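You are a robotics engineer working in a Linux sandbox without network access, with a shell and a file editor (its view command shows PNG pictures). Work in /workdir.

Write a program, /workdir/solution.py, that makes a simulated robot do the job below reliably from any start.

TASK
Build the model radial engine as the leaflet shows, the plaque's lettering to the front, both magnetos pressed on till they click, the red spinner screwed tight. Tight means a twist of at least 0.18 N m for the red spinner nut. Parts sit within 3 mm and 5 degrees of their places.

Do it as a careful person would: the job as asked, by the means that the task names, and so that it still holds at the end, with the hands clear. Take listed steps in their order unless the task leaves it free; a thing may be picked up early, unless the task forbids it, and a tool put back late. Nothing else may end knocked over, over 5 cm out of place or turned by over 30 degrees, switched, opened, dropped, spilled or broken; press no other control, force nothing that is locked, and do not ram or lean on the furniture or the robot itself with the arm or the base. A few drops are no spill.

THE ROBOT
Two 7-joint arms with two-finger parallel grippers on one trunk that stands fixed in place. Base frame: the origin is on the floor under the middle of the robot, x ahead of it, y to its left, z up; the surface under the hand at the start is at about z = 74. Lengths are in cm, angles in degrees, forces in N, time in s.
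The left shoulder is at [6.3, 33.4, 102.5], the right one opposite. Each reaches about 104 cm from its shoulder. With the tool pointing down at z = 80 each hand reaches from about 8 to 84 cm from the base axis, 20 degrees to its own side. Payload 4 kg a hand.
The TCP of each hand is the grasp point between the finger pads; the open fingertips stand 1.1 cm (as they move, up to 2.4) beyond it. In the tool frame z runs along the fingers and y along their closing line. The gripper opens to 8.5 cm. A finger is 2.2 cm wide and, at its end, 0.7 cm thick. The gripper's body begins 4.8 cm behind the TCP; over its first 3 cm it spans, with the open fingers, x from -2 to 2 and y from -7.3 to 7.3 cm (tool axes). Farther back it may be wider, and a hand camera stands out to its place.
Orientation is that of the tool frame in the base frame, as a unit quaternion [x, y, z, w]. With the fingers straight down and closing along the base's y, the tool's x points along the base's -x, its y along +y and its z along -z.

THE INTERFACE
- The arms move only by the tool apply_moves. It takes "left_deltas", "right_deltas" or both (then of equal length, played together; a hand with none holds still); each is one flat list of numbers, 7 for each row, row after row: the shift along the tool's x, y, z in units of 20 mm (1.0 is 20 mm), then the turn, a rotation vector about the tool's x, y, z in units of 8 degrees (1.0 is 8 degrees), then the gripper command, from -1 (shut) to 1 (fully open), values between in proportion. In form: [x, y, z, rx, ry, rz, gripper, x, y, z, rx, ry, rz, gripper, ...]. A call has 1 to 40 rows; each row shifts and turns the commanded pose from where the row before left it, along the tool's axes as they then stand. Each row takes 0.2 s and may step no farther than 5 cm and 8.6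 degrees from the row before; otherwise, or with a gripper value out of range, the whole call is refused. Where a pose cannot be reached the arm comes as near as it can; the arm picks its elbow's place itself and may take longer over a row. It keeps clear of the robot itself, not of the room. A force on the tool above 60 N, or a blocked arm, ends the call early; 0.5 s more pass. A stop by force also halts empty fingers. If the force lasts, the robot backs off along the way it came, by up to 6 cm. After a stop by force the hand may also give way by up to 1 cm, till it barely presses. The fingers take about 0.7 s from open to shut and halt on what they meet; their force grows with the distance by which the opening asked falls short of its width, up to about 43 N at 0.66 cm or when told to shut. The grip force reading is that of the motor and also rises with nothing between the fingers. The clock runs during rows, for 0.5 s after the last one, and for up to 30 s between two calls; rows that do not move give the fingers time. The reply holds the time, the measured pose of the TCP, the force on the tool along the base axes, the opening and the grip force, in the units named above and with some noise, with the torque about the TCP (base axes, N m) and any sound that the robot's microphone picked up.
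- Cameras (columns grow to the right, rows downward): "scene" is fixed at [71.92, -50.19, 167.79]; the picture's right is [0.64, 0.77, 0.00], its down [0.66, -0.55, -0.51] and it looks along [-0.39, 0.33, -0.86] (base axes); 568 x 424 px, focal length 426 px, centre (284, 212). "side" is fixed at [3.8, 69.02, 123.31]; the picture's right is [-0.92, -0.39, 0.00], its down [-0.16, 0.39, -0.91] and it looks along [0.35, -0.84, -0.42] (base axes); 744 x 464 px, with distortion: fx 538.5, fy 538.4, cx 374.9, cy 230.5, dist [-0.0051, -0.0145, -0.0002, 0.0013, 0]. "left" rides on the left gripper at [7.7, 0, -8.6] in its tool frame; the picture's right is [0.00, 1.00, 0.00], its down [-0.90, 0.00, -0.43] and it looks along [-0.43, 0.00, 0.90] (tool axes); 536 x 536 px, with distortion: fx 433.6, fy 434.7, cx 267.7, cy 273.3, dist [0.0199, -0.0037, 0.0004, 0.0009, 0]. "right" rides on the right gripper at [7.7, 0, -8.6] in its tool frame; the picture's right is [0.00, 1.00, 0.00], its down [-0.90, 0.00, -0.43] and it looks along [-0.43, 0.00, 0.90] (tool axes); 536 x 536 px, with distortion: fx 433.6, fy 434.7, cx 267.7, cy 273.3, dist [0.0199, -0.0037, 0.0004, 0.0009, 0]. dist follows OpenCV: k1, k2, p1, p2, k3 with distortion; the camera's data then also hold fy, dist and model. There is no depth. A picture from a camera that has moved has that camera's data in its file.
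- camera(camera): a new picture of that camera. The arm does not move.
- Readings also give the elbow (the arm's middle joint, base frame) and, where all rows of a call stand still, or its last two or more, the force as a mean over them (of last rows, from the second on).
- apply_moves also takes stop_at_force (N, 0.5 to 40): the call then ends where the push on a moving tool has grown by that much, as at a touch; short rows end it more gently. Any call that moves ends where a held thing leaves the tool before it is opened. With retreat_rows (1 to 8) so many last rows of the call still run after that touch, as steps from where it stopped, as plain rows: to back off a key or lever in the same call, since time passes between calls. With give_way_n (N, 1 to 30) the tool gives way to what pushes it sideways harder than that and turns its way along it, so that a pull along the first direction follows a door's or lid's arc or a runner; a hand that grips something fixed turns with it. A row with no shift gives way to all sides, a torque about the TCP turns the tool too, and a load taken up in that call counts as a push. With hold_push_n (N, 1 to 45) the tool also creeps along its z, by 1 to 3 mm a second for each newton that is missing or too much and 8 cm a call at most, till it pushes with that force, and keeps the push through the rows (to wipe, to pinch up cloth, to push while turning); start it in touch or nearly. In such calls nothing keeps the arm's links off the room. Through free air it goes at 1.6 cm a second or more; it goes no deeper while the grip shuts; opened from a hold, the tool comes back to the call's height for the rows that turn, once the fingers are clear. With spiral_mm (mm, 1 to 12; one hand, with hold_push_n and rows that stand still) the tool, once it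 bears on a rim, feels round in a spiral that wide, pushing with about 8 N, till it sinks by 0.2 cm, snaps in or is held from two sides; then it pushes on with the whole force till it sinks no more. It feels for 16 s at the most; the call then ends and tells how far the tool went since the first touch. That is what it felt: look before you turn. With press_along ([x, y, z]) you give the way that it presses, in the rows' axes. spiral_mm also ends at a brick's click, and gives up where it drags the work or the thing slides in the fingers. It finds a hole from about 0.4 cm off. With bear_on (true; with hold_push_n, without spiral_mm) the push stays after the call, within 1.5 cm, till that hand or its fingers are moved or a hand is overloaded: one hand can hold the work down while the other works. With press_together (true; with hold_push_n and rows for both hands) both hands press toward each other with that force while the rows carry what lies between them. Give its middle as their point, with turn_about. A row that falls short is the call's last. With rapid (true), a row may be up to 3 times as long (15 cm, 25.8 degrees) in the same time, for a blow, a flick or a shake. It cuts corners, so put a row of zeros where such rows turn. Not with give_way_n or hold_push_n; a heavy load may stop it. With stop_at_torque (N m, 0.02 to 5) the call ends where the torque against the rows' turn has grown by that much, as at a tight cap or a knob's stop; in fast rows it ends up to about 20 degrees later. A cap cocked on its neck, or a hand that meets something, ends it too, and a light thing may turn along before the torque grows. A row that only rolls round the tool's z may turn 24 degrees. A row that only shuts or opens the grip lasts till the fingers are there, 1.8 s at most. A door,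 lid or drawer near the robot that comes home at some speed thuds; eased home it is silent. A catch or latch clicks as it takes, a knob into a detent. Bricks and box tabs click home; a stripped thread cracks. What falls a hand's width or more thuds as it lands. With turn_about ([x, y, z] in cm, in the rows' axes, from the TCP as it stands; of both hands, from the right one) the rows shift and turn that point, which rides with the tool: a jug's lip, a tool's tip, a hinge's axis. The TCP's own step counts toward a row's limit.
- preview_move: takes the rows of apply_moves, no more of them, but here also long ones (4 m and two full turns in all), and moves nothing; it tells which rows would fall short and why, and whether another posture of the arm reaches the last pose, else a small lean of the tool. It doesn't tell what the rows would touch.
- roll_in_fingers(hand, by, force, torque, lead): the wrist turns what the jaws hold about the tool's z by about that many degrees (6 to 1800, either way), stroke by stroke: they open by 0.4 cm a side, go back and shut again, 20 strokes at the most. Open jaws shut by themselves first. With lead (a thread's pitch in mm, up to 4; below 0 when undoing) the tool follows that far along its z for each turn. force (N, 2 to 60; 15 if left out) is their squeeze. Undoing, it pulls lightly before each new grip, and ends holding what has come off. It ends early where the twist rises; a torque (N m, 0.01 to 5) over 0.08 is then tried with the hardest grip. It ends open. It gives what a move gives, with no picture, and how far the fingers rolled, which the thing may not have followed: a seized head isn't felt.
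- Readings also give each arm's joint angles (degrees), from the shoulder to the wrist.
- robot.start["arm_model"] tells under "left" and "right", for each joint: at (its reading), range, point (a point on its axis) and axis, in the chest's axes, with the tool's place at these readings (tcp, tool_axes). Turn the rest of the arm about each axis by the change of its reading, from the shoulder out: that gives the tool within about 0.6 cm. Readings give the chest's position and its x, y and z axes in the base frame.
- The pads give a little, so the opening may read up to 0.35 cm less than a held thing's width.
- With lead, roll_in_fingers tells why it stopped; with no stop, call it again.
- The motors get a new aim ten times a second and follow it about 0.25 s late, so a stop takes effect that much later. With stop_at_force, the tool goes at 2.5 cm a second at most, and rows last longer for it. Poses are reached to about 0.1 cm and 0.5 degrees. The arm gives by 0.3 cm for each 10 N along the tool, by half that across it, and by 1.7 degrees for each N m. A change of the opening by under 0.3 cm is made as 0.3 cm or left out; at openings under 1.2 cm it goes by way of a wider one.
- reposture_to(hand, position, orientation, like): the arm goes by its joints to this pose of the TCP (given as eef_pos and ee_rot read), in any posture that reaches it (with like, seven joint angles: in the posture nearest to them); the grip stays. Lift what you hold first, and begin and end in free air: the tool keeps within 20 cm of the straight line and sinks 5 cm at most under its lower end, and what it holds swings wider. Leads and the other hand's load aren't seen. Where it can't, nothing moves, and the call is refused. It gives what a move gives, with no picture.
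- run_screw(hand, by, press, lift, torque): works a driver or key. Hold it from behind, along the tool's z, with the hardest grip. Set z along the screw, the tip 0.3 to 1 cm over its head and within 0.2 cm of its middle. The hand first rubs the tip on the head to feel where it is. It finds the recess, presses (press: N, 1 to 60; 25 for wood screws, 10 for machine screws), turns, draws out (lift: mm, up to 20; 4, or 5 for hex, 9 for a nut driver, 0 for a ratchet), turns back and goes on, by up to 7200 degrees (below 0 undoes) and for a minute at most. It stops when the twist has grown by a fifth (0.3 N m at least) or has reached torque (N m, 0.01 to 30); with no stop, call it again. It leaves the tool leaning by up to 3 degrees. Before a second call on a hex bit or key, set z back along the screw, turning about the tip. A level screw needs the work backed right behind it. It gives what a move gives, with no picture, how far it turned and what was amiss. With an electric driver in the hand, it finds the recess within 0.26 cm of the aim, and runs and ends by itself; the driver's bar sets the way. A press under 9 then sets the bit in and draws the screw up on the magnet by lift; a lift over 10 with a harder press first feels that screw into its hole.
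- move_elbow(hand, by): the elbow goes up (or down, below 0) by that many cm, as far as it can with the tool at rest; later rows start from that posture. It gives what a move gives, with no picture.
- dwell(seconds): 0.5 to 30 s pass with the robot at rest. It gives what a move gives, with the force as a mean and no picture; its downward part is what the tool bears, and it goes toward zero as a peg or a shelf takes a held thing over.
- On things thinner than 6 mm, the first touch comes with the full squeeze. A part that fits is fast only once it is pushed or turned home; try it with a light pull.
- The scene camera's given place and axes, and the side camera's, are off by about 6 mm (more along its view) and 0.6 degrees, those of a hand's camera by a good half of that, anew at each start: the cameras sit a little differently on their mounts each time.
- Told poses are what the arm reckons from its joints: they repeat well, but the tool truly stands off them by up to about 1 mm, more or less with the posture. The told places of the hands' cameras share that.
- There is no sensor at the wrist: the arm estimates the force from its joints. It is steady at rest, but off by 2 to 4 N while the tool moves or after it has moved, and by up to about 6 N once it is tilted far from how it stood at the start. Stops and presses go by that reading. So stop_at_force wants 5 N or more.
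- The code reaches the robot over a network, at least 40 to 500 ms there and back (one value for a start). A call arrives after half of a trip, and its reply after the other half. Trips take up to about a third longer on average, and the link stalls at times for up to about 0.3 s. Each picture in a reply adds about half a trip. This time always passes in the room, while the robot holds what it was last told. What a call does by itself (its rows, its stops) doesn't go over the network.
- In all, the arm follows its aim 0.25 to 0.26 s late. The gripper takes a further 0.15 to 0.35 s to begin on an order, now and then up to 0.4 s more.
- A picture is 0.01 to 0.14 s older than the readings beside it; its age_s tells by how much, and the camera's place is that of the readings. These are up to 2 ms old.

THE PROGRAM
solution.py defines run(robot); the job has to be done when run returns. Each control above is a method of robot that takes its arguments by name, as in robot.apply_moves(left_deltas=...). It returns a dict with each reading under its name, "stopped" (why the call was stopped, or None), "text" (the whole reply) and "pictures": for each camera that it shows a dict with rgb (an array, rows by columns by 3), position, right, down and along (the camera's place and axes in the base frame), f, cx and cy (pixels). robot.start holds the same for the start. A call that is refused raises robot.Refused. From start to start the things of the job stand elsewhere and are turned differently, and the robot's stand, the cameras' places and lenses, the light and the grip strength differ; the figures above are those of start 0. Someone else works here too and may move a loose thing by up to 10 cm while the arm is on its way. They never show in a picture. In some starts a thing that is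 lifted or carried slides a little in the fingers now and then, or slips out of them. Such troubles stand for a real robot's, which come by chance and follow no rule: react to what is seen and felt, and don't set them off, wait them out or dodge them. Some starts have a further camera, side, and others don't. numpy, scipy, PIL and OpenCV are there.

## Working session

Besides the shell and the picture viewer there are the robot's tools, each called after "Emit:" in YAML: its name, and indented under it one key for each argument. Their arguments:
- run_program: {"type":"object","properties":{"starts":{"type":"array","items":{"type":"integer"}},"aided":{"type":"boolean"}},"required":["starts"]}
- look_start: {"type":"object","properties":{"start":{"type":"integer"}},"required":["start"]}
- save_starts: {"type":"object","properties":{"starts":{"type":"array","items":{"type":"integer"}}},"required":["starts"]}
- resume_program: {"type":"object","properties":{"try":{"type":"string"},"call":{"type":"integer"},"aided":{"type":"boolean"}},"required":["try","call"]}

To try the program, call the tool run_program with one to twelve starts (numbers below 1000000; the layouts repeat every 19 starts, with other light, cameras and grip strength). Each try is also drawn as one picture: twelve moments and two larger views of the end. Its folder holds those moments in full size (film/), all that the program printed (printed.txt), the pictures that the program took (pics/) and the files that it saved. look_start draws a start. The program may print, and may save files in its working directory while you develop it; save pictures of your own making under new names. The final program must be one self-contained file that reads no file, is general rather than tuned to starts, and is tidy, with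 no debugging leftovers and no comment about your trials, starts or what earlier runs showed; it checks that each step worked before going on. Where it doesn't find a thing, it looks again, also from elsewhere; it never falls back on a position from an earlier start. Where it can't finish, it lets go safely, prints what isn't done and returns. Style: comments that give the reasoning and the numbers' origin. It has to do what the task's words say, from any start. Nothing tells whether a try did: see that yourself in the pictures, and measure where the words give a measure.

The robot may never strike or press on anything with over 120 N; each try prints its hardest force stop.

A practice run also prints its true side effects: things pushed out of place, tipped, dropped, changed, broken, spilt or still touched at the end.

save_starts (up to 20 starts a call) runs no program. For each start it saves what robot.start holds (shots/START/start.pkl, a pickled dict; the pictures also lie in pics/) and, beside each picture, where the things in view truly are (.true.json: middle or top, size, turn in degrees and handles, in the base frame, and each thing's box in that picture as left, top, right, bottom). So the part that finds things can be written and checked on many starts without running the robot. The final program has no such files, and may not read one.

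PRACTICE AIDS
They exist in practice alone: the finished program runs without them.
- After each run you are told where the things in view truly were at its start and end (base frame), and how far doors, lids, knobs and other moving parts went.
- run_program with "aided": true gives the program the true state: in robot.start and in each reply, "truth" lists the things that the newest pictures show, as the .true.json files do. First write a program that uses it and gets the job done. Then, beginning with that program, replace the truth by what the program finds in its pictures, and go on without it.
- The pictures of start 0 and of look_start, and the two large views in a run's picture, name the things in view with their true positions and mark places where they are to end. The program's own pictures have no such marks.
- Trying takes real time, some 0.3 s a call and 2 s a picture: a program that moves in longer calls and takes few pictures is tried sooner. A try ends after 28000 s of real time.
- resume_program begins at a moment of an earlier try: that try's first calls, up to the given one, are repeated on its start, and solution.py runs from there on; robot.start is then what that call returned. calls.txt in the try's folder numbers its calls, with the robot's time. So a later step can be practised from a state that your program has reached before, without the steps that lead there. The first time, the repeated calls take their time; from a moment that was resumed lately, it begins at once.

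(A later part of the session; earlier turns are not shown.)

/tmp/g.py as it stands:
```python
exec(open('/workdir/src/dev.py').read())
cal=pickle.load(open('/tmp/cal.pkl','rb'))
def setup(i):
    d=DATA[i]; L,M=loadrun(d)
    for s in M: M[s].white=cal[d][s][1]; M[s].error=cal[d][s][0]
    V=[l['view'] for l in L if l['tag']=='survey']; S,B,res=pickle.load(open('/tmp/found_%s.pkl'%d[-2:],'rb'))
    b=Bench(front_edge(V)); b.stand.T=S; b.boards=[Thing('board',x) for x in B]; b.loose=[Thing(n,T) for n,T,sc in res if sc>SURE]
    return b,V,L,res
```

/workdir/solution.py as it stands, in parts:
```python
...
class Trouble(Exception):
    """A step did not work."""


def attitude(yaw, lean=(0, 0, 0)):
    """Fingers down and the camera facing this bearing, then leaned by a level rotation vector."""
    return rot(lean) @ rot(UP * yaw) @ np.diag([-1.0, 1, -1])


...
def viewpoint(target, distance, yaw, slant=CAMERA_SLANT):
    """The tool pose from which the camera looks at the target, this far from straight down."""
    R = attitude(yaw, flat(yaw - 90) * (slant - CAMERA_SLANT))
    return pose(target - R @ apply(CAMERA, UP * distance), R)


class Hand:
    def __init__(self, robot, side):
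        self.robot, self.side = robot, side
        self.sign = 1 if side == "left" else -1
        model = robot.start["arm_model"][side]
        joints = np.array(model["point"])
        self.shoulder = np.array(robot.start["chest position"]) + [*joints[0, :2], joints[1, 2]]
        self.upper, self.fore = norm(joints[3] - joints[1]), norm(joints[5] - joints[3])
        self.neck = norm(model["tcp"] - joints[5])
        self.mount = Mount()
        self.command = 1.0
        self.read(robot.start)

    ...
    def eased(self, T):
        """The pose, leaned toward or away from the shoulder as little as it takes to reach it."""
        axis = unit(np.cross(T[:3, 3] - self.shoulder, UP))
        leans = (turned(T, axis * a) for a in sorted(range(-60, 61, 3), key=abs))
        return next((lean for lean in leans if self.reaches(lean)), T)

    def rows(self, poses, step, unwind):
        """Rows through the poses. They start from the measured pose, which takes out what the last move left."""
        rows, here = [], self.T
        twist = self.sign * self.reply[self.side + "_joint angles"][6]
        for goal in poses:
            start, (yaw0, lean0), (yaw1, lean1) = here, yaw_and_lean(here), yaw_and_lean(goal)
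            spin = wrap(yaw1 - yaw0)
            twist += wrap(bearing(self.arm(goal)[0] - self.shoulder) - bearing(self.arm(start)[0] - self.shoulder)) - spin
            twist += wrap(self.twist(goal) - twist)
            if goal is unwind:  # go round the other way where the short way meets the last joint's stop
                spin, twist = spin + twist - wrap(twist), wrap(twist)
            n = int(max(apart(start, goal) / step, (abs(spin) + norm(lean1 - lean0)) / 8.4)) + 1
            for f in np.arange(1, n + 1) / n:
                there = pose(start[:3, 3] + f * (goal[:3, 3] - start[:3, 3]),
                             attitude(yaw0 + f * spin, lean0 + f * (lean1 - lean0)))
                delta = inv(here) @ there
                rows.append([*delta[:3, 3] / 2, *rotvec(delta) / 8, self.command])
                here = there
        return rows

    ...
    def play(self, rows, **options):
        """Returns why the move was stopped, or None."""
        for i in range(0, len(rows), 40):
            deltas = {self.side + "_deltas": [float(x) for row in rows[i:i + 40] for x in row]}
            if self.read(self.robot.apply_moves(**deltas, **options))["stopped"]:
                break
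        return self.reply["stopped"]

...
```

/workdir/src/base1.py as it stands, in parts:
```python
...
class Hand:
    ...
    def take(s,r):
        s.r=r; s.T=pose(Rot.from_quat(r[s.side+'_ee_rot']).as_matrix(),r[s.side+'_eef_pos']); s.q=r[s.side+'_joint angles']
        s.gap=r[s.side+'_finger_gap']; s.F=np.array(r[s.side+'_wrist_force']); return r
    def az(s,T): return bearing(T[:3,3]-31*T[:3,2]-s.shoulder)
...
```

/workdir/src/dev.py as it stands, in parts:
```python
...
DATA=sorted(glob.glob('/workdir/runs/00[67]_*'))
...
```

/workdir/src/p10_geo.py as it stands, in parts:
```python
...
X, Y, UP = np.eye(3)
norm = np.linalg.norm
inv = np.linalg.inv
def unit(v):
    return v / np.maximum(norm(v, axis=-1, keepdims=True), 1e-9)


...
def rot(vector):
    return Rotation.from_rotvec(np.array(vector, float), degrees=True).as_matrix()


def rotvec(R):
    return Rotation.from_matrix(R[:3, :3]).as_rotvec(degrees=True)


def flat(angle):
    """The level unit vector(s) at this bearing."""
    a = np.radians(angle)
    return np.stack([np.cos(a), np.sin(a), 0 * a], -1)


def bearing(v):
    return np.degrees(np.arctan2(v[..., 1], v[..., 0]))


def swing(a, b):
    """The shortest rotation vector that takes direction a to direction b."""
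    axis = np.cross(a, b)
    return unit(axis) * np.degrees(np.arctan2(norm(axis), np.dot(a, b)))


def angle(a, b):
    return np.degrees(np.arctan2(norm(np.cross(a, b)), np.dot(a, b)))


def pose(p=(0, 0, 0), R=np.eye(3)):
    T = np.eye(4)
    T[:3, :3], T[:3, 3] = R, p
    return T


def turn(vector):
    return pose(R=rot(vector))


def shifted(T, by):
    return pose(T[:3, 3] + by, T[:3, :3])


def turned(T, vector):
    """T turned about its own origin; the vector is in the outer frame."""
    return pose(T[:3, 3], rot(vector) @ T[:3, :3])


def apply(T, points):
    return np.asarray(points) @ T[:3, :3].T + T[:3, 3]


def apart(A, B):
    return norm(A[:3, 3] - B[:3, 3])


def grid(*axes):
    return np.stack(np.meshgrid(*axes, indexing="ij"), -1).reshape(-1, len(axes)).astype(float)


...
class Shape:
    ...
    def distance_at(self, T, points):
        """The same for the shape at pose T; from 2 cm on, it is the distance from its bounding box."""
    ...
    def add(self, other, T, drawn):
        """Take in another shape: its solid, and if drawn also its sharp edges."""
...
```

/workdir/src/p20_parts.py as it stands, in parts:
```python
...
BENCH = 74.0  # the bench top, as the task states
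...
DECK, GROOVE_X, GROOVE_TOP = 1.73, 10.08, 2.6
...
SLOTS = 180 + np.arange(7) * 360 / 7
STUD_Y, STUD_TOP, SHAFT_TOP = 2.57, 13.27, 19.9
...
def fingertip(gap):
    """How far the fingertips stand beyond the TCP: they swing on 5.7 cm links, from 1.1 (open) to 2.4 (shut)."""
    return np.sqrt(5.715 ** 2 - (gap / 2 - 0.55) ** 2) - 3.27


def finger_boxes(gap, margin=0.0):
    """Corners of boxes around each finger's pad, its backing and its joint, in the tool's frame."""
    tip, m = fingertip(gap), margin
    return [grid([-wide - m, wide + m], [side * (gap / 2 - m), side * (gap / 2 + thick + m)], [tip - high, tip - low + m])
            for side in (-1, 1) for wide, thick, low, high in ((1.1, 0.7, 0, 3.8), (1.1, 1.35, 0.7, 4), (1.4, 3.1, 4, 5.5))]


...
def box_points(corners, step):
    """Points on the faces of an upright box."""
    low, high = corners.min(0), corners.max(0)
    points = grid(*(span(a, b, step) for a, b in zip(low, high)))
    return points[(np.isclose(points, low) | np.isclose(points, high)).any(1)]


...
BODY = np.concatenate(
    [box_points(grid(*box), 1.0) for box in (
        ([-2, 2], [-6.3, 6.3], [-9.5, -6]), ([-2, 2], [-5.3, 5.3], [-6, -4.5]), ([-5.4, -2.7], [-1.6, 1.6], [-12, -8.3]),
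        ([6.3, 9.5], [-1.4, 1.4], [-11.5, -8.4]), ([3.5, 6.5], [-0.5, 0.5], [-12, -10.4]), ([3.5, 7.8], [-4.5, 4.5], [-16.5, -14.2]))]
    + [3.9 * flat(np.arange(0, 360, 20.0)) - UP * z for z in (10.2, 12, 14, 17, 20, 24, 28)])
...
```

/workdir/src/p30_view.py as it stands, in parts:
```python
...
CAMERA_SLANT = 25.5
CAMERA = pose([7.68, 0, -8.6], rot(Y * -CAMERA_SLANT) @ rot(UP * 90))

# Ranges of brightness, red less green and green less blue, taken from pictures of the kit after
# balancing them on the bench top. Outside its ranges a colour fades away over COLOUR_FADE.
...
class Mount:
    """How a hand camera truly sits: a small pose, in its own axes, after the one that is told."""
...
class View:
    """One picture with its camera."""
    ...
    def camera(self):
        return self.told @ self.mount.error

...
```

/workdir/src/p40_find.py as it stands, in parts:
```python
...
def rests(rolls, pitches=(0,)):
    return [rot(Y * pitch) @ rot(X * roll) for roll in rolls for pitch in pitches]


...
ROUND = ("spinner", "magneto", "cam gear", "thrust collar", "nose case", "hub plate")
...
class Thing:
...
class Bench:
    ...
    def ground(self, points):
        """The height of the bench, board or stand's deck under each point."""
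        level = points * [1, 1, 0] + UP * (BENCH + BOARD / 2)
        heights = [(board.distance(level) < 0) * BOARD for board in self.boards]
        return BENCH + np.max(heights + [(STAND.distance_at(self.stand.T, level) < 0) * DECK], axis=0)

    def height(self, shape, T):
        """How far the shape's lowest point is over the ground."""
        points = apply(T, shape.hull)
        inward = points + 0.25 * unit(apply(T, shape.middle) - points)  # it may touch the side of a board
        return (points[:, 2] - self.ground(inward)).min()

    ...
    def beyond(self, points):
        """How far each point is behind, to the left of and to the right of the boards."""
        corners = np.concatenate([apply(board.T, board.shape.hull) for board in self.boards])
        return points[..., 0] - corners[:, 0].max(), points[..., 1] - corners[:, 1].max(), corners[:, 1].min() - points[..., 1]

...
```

View /workdir/v/a.png

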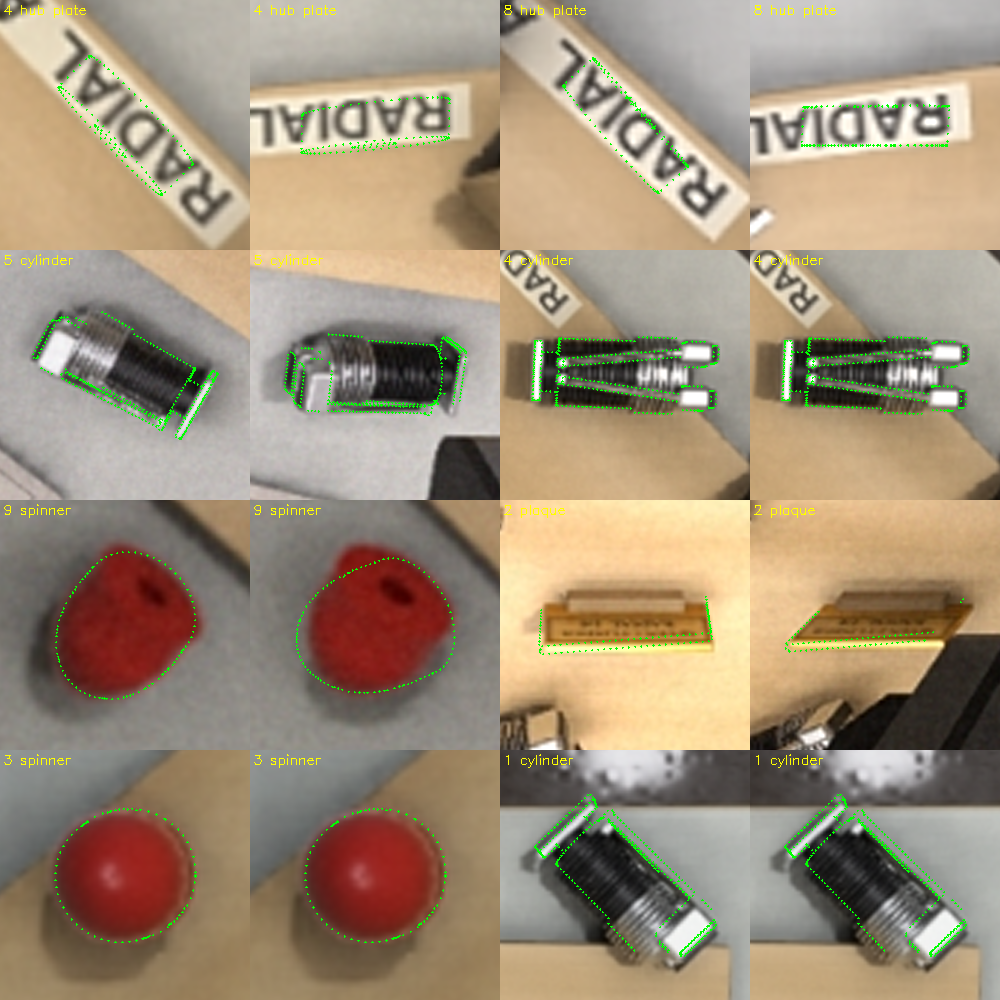

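```bash
cd /workdir; cat > src/p50_hand.py <<'E'


# ---------------------------------------------------------------------------
# Moving an arm
# ---------------------------------------------------------------------------

TRAVEL = BENCH + SHAFT_TOP + 6.5  # at this height of the TCP, the fingers and their load clear the shaft
TOUCH = 6  # N; the force reading wanders by up to 4 N while the arm moves


class Trouble(Exception):
    """A step did not work."""


def attitude(yaw, lean=(0, 0, 0)):
    """Fingers down and the camera facing this bearing, then leaned by a level rotation vector."""
    return rot(lean) @ rot(UP * yaw) @ np.diag([-1.0, 1, -1])


def yaw_and_lean(T):
    lean = swing(-UP, T[:3, 2])
    return bearing(rot(-lean) @ -T[:3, 0]), lean


def viewpoint(target, distance, yaw, slant=CAMERA_SLANT):
    """The tool pose from which the camera looks at the target, this far from straight down."""
    R = attitude(yaw, flat(yaw - 90) * (slant - CAMERA_SLANT))
    return pose(target - R @ apply(CAMERA, UP * distance), R)


class Hand:
    def __init__(self, robot, side):
        self.robot, self.side = robot, side
        self.sign = 1 if side == "left" else -1
        model = robot.start["arm_model"][side]
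        joints = np.array(model["point"])
        self.shoulder = np.array(robot.start["chest position"]) + [*joints[0, :2], joints[1, 2]]
        self.upper, self.fore = norm(joints[3] - joints[1]), norm(joints[5] - joints[3])
        self.neck = norm(model["tcp"] - joints[5])
        self.mount = Mount()
        self.command = 1.0
        self.load = 0.0  # the width of what the fingers hold
        self.heard = ""
        self.read(robot.start)

    def read(self, reply):
        self.reply = reply
        self.T = pose(reply[self.side + "_eef_pos"], Rotation.from_quat(reply[self.side + "_ee_rot"]).as_matrix())
        self.gap = reply[self.side + "_finger_gap"]
        self.force = np.array(reply[self.side + "_wrist_force"])
        self.joints = reply[self.side + "_joint angles"]
        self.heard += "".join(line for line in reply["text"].splitlines() if "heard" in line)
        return reply

    def arm(self, T):
        """Wrist and elbow for tool poses, with the elbow as high as it goes."""
        wrist = T[..., :3, 3] - self.neck * T[..., :3, 2]
        line, length = unit(wrist - self.shoulder), norm(wrist - self.shoulder, axis=-1, keepdims=True)
        along = np.clip((self.upper ** 2 - self.fore ** 2 + length ** 2) / (2 * length), 0, self.upper)
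        return wrist, self.shoulder + along * line + np.sqrt(self.upper ** 2 - along ** 2) * unit(UP - line * line[..., 2:])

    def posture(self, T):
        """The arm's bearing and tilt, the bends of elbow and wrist, the wrist's swivel and the last joint's twist."""
        wrist, elbow = self.arm(T)
        upper, fore = elbow - self.shoulder, wrist - elbow
        hinge = np.cross(T[..., :3, 2], fore)
        twist = np.degrees(np.arctan2((hinge * T[..., :3, 0]).sum(-1), (hinge * T[..., :3, 1]).sum(-1)))
        return (bearing(upper + fore), angle(upper, UP), angle(upper, fore), angle(fore, T[..., :3, 2]),
                angle(hinge, np.cross(upper + fore, UP)), twist)

    def strain(self, T):
        """A cost that rises near the stops of elbow (2, 145), wrist (117) and last joint (175); inf out of reach."""
        _, _, elbow, bend, swivel, twist = self.posture(T)
        spare = np.min([elbow - 16, 142.5 - elbow, 114 - bend, bend * np.cos(np.radians(swivel)) - 8], axis=0)
        return np.where(spare > 0, 3 / (3 + np.abs(spare)) + 0.1 * (twist / 180) ** 2 + (twist / 175) ** 24, np.inf)

    def eased(self, T):
        """The pose, leaned toward or away from the shoulder as little as it takes to reach it."""
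        axis = unit(np.cross(T[:3, 3] - self.shoulder, UP))
        leans = (turned(T, axis * a) for a in sorted(range(-60, 61, 3), key=abs))
        return next((lean for lean in leans if np.isfinite(self.strain(lean))), T)

    def rows(self, poses, step, unwind):
        """Rows through the poses. They start from the measured pose, which takes out what the last move left."""
        rows, here, twist = [], self.T, self.sign * self.joints[6]
        for goal in poses:
            start, (yaw0, lean0), (yaw1, lean1) = here, yaw_and_lean(here), yaw_and_lean(goal)
            spin = wrap(yaw1 - yaw0)
            twist += wrap(self.posture(goal)[0] - self.posture(start)[0]) - spin
            twist += wrap(self.posture(goal)[-1] - twist)
            if goal is unwind:  # go round the other way where the short way meets the last joint's stop
                spin, twist = spin + twist - wrap(twist), wrap(twist)
            n = int(max(apart(start, goal) / step, (abs(spin) + norm(lean1 - lean0)) / 8.4)) + 1
            for f in np.arange(1, n + 1) / n:
                there = pose(start[:3, 3] + f * (goal[:3, 3] - start[:3, 3]),
                             attitude(yaw0 + f * spin, lean0 + f * (lean1 - lean0)))
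                delta = inv(here) @ there
                rows.append([*delta[:3, 3] / 2, *rotvec(delta) / 8, self.command])
                here = there
        return rows

    def still(self, count):
        return [[0] * 6 + [self.command]] * count

    def play(self, rows, **options):
        """Returns why the move was stopped, or None."""
        for i in range(0, len(rows), 40):
            deltas = {self.side + "_deltas": [float(x) for row in rows[i:i + 40] for x in row]}
            if self.read(self.robot.apply_moves(**deltas, **options))["stopped"]:
                break
        stopped = self.reply["stopped"]
        if self.load and self.gap < max(self.load - 0.8, self.load / 3):
            self.load = 0.0
            raise Trouble("it slipped out of the fingers")
        return stopped

    def feel(self, *poses, step=0.5, force=TOUCH):
        """Move until something is touched; tells whether it was."""
        return bool(self.play(self.rows(poses, step, None) + self.still(1), stop_at_force=force))

    def go(self, *poses, step=4.0, unwind=None):
        """Move through free air."""
        stopped = self.play(self.rows(poses, step, unwind) + self.still(1))
        if stopped:
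            raise Trouble(stopped)

    def raised(self, T):
        return self.eased(shifted(T, UP * max(0, TRAVEL - T[2, 3])))

    def travel(self, *way):
        """Up, across above everything on the bench, and warily down along the way."""
        over = self.raised(way[0])
        self.go(self.raised(self.T), over, unwind=over)
        if abs(self.joints[2]) > 30 or self.arm(over)[1][2] - self.reply[self.side + "_elbow"][2] > 1.5 or apart(self.T, over) > 1:
            # Left to itself the elbow drifts outward, where there is a wall, and the shoulder toward its stops.
            heading, tilt, elbow, bend, _, twist = (float(a) for a in self.posture(over))
            with contextlib.suppress(self.robot.Refused):
                self.read(self.robot.reposture_to(
                    hand=self.side, position=(over[:3, 3] + UP * 0.5).tolist(), orientation=Rotation.from_matrix(over[:3, :3]).as_quat().tolist(),
                    like=[-self.sign * heading, tilt, 0, elbow, 0, bend, self.sign * twist]))
        if apart(over, way[-1]) > 0.1 and self.feel(*way, force=10):
            raise Trouble("the hand touched something on its way down")

    def park(self):
        place = pose([34, 42 * self.sign, TRAVEL + 6], attitude(70 * self.sign))
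        if apart(self.T, place) > 3:
            self.travel(place)

    def open_to(self, gap):
        self.command, self.load = float(np.clip(gap / 4.25 - 1, -1, 1)), 0.0
        self.play(self.still(3))

    def picture(self):
        return View(self.robot.camera(camera=self.side)["pictures"][self.side], self.mount, self.T, self.gap)
E
cat > src/p60_plan.py <<'E'


# ---------------------------------------------------------------------------
# Choosing a grip that suits both where a part lies and where it is to go
# ---------------------------------------------------------------------------

# Where the pads may pinch each part: middle, closing axis, width, and a cost for the less good ones.
PINCHES = {
    "plaque": [((0, 0, 2.0), X, 0.3, 0), ((0, 0, 1.7), Y, 5.6, 1.5)],
    "cylinder": [((2.4, 0, 0), Y, 2.56, 0), ((3.2, 0, 0), Y, 2.56, 0.2), ((4.0, 0, 0), Y, 2.56, 0.5), ((4.8, 0, 0), Y, 2.56, 1.2),
                 ((3, 0, 0.3), X, 6.0, 0.5), ((3.2, 0, 0.08), UP, 2.7, 1.5)],
    "cam gear": [((0, 0, 0.42), X, 3.8, 0)],
    "front cover": [((0, 0, 1.15), flat(a), 7.2, 0) for a in range(0, 180, 15)],
    "magneto": [((0, 0, 1.2), X, 1.8, 0)],
    "nose case": [((0, 0, 0.5), X, 3.04, 0)],
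    "thrust collar": [((0, 0, 0.55), X, 2.0, 0), ((0.4, 0, 0.5), UP, 1.0, 1.5)],
    "propeller": [((0, 0, 0.8), flat(a), 2.84, abs(a) / 40) for a in (0, -20, 20)],
    "hub plate": [((0, 0, 0.44), X, 2.8, 0), ((0.6, 0, 0.4), UP, 0.8, 1.5)],
    "spinner": [((0, 0, 0.5), X, 2.8, 0)]}
# With the hand pitched by 27 degrees its camera looks straight down on the part and on its seat.
PITCHED = ("cylinder", "cam gear", "front cover")

Plan = collections.namedtuple("Plan", "cost hand thing spin held width aside goal seat")


def opening(width):
    return max(width + 0.8, 1.3)  # under 1.2 cm the fingers would go by way of a wider opening


def spins(name):
    """The turns about its own axis that leave a part as it was."""
    count = 24 if name in ROUND else 2 if name in ("front cover", "propeller") else 1
    return np.array([turn(UP * 360 * k / count) for k in range(count)])


@functools.lru_cache(None)
def grips(name):
    """All ways to hold a part: its poses in the tool's frame, their widths and their costs."""
    found = []
    for (middle, axis, width, cost), flip in itertools.product(PINCHES[name], (1, -1)[:1 + (len(spins(name)) == 1)]):
        down = Y if axis is UP else -UP
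        pinch = pose(middle, np.c_[np.cross(flip * axis, down), flip * axis, down])
        for pitch in range(-180, 180, 9):
            pitched = pinch @ turn(Y * pitch)
            unhandy = min(((pitch - 27 * (name in PITCHED)) / 45) ** 2, 0.6)
            unhandy += 0.5 * (name == "cylinder" and pinch[0, 0] > 0.5)  # the camera should be on the flange's side
            # A pitched pad may hold the part near its low corner; depth is how far the tips reach past the middle.
            for aside, depth in itertools.product((0, -0.6, 0.6), (0, 0.1, 0.25, 0.5, 0.8)):
                found.append((inv(pitched @ pose([aside, 0, depth - fingertip(width)])), width,
                              cost + unhandy + 0.5 * abs(aside) + 0.35 / (depth + 0.25)))
    return tuple(np.array(column) for column in zip(*found))


def quick_cost(bench, hand, tools, widths):
    """The part of a pose's cost that needs no look at the things around it. One row of tools for each width."""
    tips = tools[..., :3, 3] + tools[..., :3, 2] * fingertip(widths)[:, None, None]
    sag = 1.1 * np.abs(tools[..., 2, 0]) + (widths[:, None] / 2 + 0.7) * np.abs(tools[..., 2, 1])
    lean = angle(tools[..., :3, 2], -UP)
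    possible = (lean < 67) & (np.abs(tools[..., 2, 1]) < 0.62) & (tips[..., 2] - sag > BENCH)
    cost = np.full(lean.shape, np.inf)
    cost[possible] = hand.strain(tools[possible]) + ((lean / 55) ** 4 + 3 * tools[..., 2, 1] ** 2)[possible]
    return cost


def crowding(bench, tool, width, thing, held, asides):
    """The cost of how near the hand comes to other things at a pose and on its way up, and that way's step aside."""
    hand = apply(tool, np.r_[finger_points(width, opening(width)), BODY])
    margin = np.r_[np.zeros(len(hand) - len(BODY)), np.full(len(BODY), 0.35)]

    def room(points):
        return np.min([bench.room(points, thing), points[:, 2] - BENCH, *(board.distance(points) for board in bench.boards)], axis=0)
    if (room(hand) - margin).min() < 0.1 or thing.shape.distance_at(held, BODY).min() < 0.3:
        return np.inf, None
    least = min((room(hand + UP * height) - margin).min() for height in (0.6, 1.8, 3))
    # The leaflet leans back from 3 cm behind the boards, and a 10 cm bin may stand 2.5 cm to their left.
    behind, left, right = bench.beyond(hand)
    high = hand[:, 2] - BENCH
    risk = np.maximum([(behind - 3 - 0.2 * high).max(), np.minimum(left - 2.5, 11 - high).max(), (right - 12).max()], 0).sum()
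    load = np.r_[hand, apply(tool @ held, thing.shape.hull)]
    away = unit((tool - bench.stand.T)[:3, 3] * [1, 1, 0])
    for aside in asides if least > 0.1 else ():
        way = [UP * 3 + away * aside * f for f in (0.5, 1)] + [UP * height + away * aside for height in (7, 11, 15, 19)]
        if all(bench.stand.distance((load if len(asides) > 1 else hand) + shift).min() > 0.3 for shift in way):
            return 1.5 * max(0, 1 - least / 0.7) ** 2 + 0.3 * risk + 0.1 * aside, away * aside
    return np.inf, None


def plan_move(bench, hand, thing, goals, straight=False):
    """The cheapest way for a hand to take a thing to one of the goals (pose, cost, seat), or None.

    Costs start as lower bounds; the dearer check for room is made only on the choice that is cheapest so far.
    """
    helds, widths, costs = grips(thing.name)
    turns = spins(thing.name)
    places = thing.T @ turns, np.array([goal[0] for goal in goals])
    taking = quick_cost(bench, hand, places[0] @ inv(helds)[:, None], widths) + costs[:, None]
    usable = np.isfinite(taking).any(1)
    if straight:  # the part's axis on the tool's, so that the wrist can turn it
        usable &= (helds[:, 2, 2] < -0.999) & (np.abs(helds[:, 0, 3]) < 0.01)
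    helds, widths = helds[usable], widths[usable]
    if not (usable.any() and goals):
        return None
    tables = taking[usable], quick_cost(bench, hand, places[1] @ inv(helds)[:, None], widths) + [goal[1] for goal in goals]
    totals, checked = tables[0].min(1) + tables[1].min(1), {}
    while np.isfinite(totals.min()) and len(checked) < 6000:
        g = totals.argmin()
        choice = [(end, g, tables[end][g].argmin()) for end in (0, 1)]
        for end, _, k in (key for key in choice if key not in checked):
            cost, checked[end, g, k] = crowding(bench, places[end][k] @ inv(helds[g]), widths[g], thing, helds[g], (0,) if end else (0, 4, 8))
            tables[end][g, k] += cost
            totals[g] = tables[0][g].min() + tables[1][g].min()
            break
        else:
            goal, _, seat = goals[choice[1][2]]
            return Plan(totals[g], hand, thing, turns[choice[0][2]], helds[g], widths[g], checked[choice[0]], goal, seat)
    return None


def cheapest(plans):
    return min(filter(None, plans), key=lambda plan: plan.cost, default=None)


def seat_goals(bench, name):
    return [(bench.stand.T @ seat @ spin, 0, seat) for seat in bench.seats[name] for spin in spins(name)]


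def plan_fitting(bench, hands, thing):
    """Straight from where it lies to its seat."""
    return cheapest(plan_move(bench, hand, thing, seat_goals(bench, thing.name), thing.name == "spinner") for hand in hands)


def free_spots(bench, hands, thing):
    """A few level places on or between the boards with room around them, and their costs."""
    places = grid(np.arange(bench.front + 8, 80, 1.5), np.arange(-50, 50, 1.5), [0])
    places = places[np.max(bench.beyond(places), axis=0) < -4]
    places[:, 2] = bench.ground(places)
    radius = min(thing.shape.radius, 4)
    rim = places[:, None] + flat(np.arange(0, 360, 30.0)) * (radius + 0.7)
    room = np.min([bench.room(rim + UP * height, thing).min(1) for height in (0.6, 8.5)], axis=0)
    far = np.max([norm((places - hand.shoulder)[:, :2], axis=1) for hand in hands], axis=0)
    near = np.min([norm((places - hand.shoulder)[:, :2], axis=1) for hand in hands], axis=0)
    cost = 0.4 * np.maximum(4 - room, 0) + 0.08 * np.maximum(far - 58, 0) + 0.08 * np.maximum(36 - near, 0)
    cost[(np.ptp(bench.ground(rim), axis=1) > 0) | (room < 0.5) | (bench.room(places + UP * 0.6, thing) < radius * 0.7)] = np.inf
    spots = []
    while len(spots) < 4 and np.isfinite(cost.min()):
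        spots.append((places[cost.argmin()], cost.min()))
        cost[norm(places - spots[-1][0], axis=1) < 9] = np.inf
    return spots


def plan_setting_down(bench, hands, thing, out_of_the_way=None):
    """To a free spot, and as nearly upright as one grip allows, so that a second grip can do better."""
    spots = [spot for spot in free_spots(bench, hands, thing)
             if out_of_the_way is None or norm(spot[0] - out_of_the_way.middle) > 10]
    # Let go at up to 28 degrees, a part drops onto its foot. One that lies on its back goes by way of its side.
    stages = [(0,), (-14, 14), (-28, 28)] + [(-90, 90)] * bool(thing.tilt > 45)
    for ways in [rests(rolls) for rolls in stages] + [[rot(-UP * bearing(thing.T[:3, 0])) @ thing.T[:3, :3]]]:
        goals = []
        for (spot, cost), way, yaw in itertools.product(spots, ways, range(0, 360, 30)):
            T = pose(spot, rot(UP * yaw) @ way) @ pose(-thing.shape.middle)
            T = shifted(T, -UP * bench.height(thing.shape, T))
            if bench.room(apply(T, thing.shape.hull), thing).min() > 1:
                goals.append((T, cost, None))
        for _ in range(4):
            plan = cheapest(plan_move(bench, hand, thing, goals) for hand in hands)
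            if not plan:
                break
            after = Thing(thing.name, plan.goal)
            if out_of_the_way or after.tilt > 5 or plan_fitting(bench.but(thing), hands, after):
                return plan
            goals = [goal for goal in goals if norm(goal[0] - plan.goal) > 4]
    return None
E
python3 - <<'E'
import glob
def sub(p,a,b):
    p='/workdir/src/'+p; p=glob.glob(p+'*')[0]; s=open(p).read(); assert s.count(a)==1,(p,a,s.count(a)); open(p,'w').write(s.replace(a,b))
sub('p10','import itertools','import contextlib\nimport copy\nimport functools\nimport itertools')
sub('p10','''def angle(a, b):
    return np.degrees(np.arctan2(norm(np.cross(a, b)), np.dot(a, b)))''','''def angle(a, b):
    return np.degrees(np.arctan2(norm(np.cross(a, b), axis=-1), (a * b).sum(-1)))''')
sub('p10','''    @property
    def middle(self):
        return (self.hull.min(0) + self.hull.max(0)) / 2

    @property
    def radius(self):
        return norm(self.hull - self.middle, axis=1).max()
''','''    def enclose(self, points):
        self.hull = np.r_[self.hull, points]
        self.half = np.ptp(self.hull, axis=0) / 2
        self.middle = self.hull.min(0) + self.half
        self.radius = norm(self.hull - self.middle, axis=1).max()
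''')
sub('p10','self.hull = np.r_[self.hull, apply(frame, flat(np.arange(0, 360, 22.5)) * r + UP * z)]','self.enclose(apply(frame, flat(np.arange(0, 360, 22.5)) * r + UP * z))')
sub('p10','self.hull = np.r_[self.hull, corners]','self.enclose(corners)')
sub('p10','self.hull = np.r_[self.hull, apply(T, other.hull)]','self.enclose(apply(T, other.hull))')
sub('p20','s.hull = np.r_[s.hull, rim]','s.enclose(rim)')
sub('p10','''        local = apply(inv(T), points)
        distance = np.maximum(self.hull.min(0) - local, local - self.hull.max(0)).max(-1)
''','''        local = (points - T[:3, 3]) @ T[:3, :3]
        distance = most(np.abs(local - self.middle) - self.half)
''')
sub('p10','np.minimum(out.max(-1), 0)','np.minimum(most(out), 0)')
sub('p10','def wrap(','''def most(v):
    """The largest of each three coordinates."""
    return np.maximum(np.maximum(v[..., 0], v[..., 1]), v[..., 2])


def wrap(''')
sub('p20','''def finger_points(gap):
    return np.concatenate([box_points(corners, 0.6) for corners in finger_boxes(gap)])
''','''@functools.lru_cache(None)
def finger_points(shut, wide):
    """Points on the open fingers, and on the tips of the shut ones."""
    tips = np.concatenate([box_points(corners, 0.4) for corners in finger_boxes(shut)])
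    return np.concatenate([box_points(corners, 0.55) for corners in finger_boxes(wide)] + [tips[tips[:, 2] > fingertip(shut) - 0.8]])
''')
sub('p20','''# The leaflet's order.
STEPS = ["plaque", *["cylinder"] * 7, "cam gear", "front cover", "magneto", "magneto", "nose case", "thrust collar",
         "propeller", "hub plate", "spinner"]
''','''# The parts in the leaflet's order, with their seats in the stand's frame.
SEATS = {"plaque": [pose([GROOVE_X, 0, 1.95])],
         "cylinder": [turn(UP * a) @ pose([3.12, 0, 9.2]) for a in SLOTS],
         "cam gear": [pose(UP * 10.56)],
         "front cover": [pose(UP * 10.56)],
         "magneto": [pose([0, y, 12.36]) for y in (-STUD_Y, STUD_Y)],
         "nose case": [pose(UP * 13.36)],
         "thrust collar": [pose(UP * 15.56)],
         "propeller": [pose(UP * 16.56)],
         "hub plate": [pose(UP * 17.96)],
         "spinner": [pose(UP * 18.76)]}
''')
sub('p40','self.needed = collections.Counter(STEPS)','''self.seats = {name: list(seats) for name, seats in SEATS.items()}  # those that are still empty

    def but(self, thing):
        """The bench as it would be without the thing."""
        bench = copy.copy(self)
        bench.loose = [other for other in self.loose if other is not thing]
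        return bench''')
sub('p40','missing = self.needed[name] - sum','missing = len(self.seats.get(name, ())) - sum')
sub('p40','''    return max(fits, key=lambda found: found.score * found.size ** 0.35)''','''    return max(fits, key=merit)''')
sub('p40','''    """The best of the fits from several guesses, scored by its edges and colours together.

    Of two that score alike, the one that accounts for more edges is the better.
    """''','''    """The best of the fits from several guesses, scored by its edges and colours together."""''')
sub('p40','def best_fit(','''def merit(found):
    """Of two fits that score alike, the better is the one that accounts for more edges, or stands upright."""
    return found.score * found.size ** 0.35 * (1 + 0.12 * (found.T[2, 2] > 0.95))


def best_fit(''')
sub('p40','key=lambda found: -found.score * found.size ** 0.35)','key=merit, reverse=True)')
E
cat > /tmp/p.py <<'E'
exec(open('/tmp/g.py').read())
class R: start=pickle.load(open('/workdir/shots/0/start.pkl','rb'))
R.start.setdefault('text','')
hands=[Hand(R,'left'),Hand(R,'right')]
def desc(p):
    a=p.thing.T@p.spin@inv(p.held); b=p.goal@inv(p.held)
    return '%s c%.1f w%.1f lean %d>%d%s'%(p.hand.side[0],p.cost,p.width,np.sign(a[2,0])*angle(a[:3,2],-UP),np.sign(b[2,0])*angle(b[:3,2],-UP),' aside' if norm(p.aside)>0 else '')
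def simulate(b):
    o=[]
    for name in SEATS:
        while b.seats[name]:
            things=sorted([t for t in b.loose if t.name==name],key=lambda t:t.tilt); t0=time.time()
            if not things: o.append('NO '+name); break
            for k in range(4):
                p=next(filter(None,(plan_fitting(b,hands,t) for t in things)),None)
                if p: break
                q=next(filter(None,(plan_setting_down(b,hands,t) for t in things)),None)
                if not q: break
                o.append('[relay %d>%d %s]'%(q.thing.tilt,angle(q.goal[:3,2],UP),desc(q))); q.thing.T=q.goal; things=[q.thing]
                if q.thing.tilt<45: T=turned(q.goal,swing(q.goal[:3,2],UP)); q.thing.T=shifted(T,-UP*b.height(q.thing.shape,T))
            if not p: o.append('FAIL '+name); b.seats[name].pop(); continue
            o.append('%s %s (%.0fs)'%(name[:3],desc(p),time.time()-t0)); b.loose.remove(p.thing); b.seats[name]=[s for s in b.seats[name] if s is not p.seat]; b.stand.shape.add(p.thing.shape,p.seat,False)
    return '; '.join(o)
if __name__=='__main__':
  for i in sys.argv[1:]:
    b,V,L,res=setup(int(i))
    for t in b.loose: t.T=shifted(t.T,-UP*b.height(t.shape,t.T))
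    print(DATA[int(i)][-2:],simulate(b),flush=True)
E
export OMP_NUM_THREADS=1; timeout 500 python3 /tmp/p.py 0 1 > /tmp/a.txt 2>&1 & timeout 500 python3 /tmp/p.py 2 > /tmp/b.txt 2>&1; wait; cat /tmp/a.txt /tmp/b.txt
```

```text
20 pla r c1.0 w0.3 lean 3>0 (1s); cyl r c0.7 w2.6 lean 18>18 (0s); cyl r c0.7 w2.6 lean 18>17 (0s); cyl l c1.0 w2.6 lean 19>17 (0s); cyl r c0.9 w2.6 lean 20>17 (3s); cyl r c0.8 w2.6 lean 14>18 (0s); cyl r c0.9 w2.6 lean 13>17 (0s); [relay 84>0 l c4.5 w6.0 lean -39>45]; cyl r c1.6 w2.6 lean 18>18 (2s); cam r c2.4 w3.8 lean 35>36 (6s); fro l c1.2 w7.2 lean 36>36 (5s); mag l c0.8 w1.8 lean 1>0 (2s); mag l c0.8 w1.8 lean 1>0 (1s); nos r c0.9 w3.0 lean -1>0 (0s); thr l c0.9 w2.0 lean 1>-8 (1s); pro r c0.7 w2.8 lean -6>0 (0s); hub l c0.9 w2.8 lean -9>0 (0s); spi r c1.3 w2.8 lean 1>0 (0s)
24 pla l c1.0 w0.3 lean -27>-27 (0s); cyl l c1.6 w2.6 lean 9>9 (2s); cyl l c0.9 w2.6 lean 7>8 (1s); cyl r c0.7 w2.6 lean 22>18 (0s); cyl l c0.7 w2.6 lean -2>18 (0s); [relay 89>0 l c6.1 w6.0 lean 54>-36]; cyl l c1.0 w2.6 lean 9>8 (1s); [relay 91>0 l c6.2 w6.0 lean -48>45]; cyl r c0.8 w2.6 lean 9>8 (1s); [relay 174>89 r c4.4 w6.0 lean -34>54]; [relay 89>0 l c3.8 w6.0 lean 44>-45]; cyl r c0.9 w2.6 lean 18>18 (1s); cam l c2.3 w3.8 lean 31>35 (7s); fro l c1.1 w7.2 lean 35>35 (3s); mag l c0.8 w1.8 lean 2>0 (2s); mag l c0.8 w1.8 lean 2>0 (1s); nos r c0.8 w3.0 lean -1>0 (0s); thr l c2.1 w2.0 lean 16>-26 (1s); pro r c0.9 w2.8 lean -3>0 (0s); hub l c0.8 w2.8 lean 2>0 (0s); spi l c0.8 w2.8 lean 1>0 (0s)
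28 pla l c1.0 w0.3 lean 1>0 (1s); cyl r c0.7 w2.6 lean 17>18 (1s); cyl l c0.7 w2.6 lean 17>18 (1s); cyl l c0.7 w2.6 lean 19>18 (1s); cyl l c0.7 w2.6 lean 20>18 (0s); cyl l c1.1 w2.6 lean 9>8 (0s); cyl r c1.0 w2.6 lean -6>8 (1s); [relay 93>0 l c7.6 w6.0 lean 57>-36]; cyl r c1.5 w2.6 lean -9>-9 (1s); cam r c2.2 w3.8 lean 23>35 (5s); fro r c1.2 w7.2 lean 35>35 (2s); mag r c0.8 w1.8 lean -8>-8 (1s); mag r c0.9 w1.8 lean 1>0 (0s); nos r c0.9 w3.0 lean -10>0 (0s); thr r c0.9 w2.0 lean -4>0 (0s); pro r c0.6 w2.8 lean -3>0 (0s); hub r c0.9 w2.8 lean -14>9 (0s); spi r c1.0 w2.8 lean 8>0 (0s)
```

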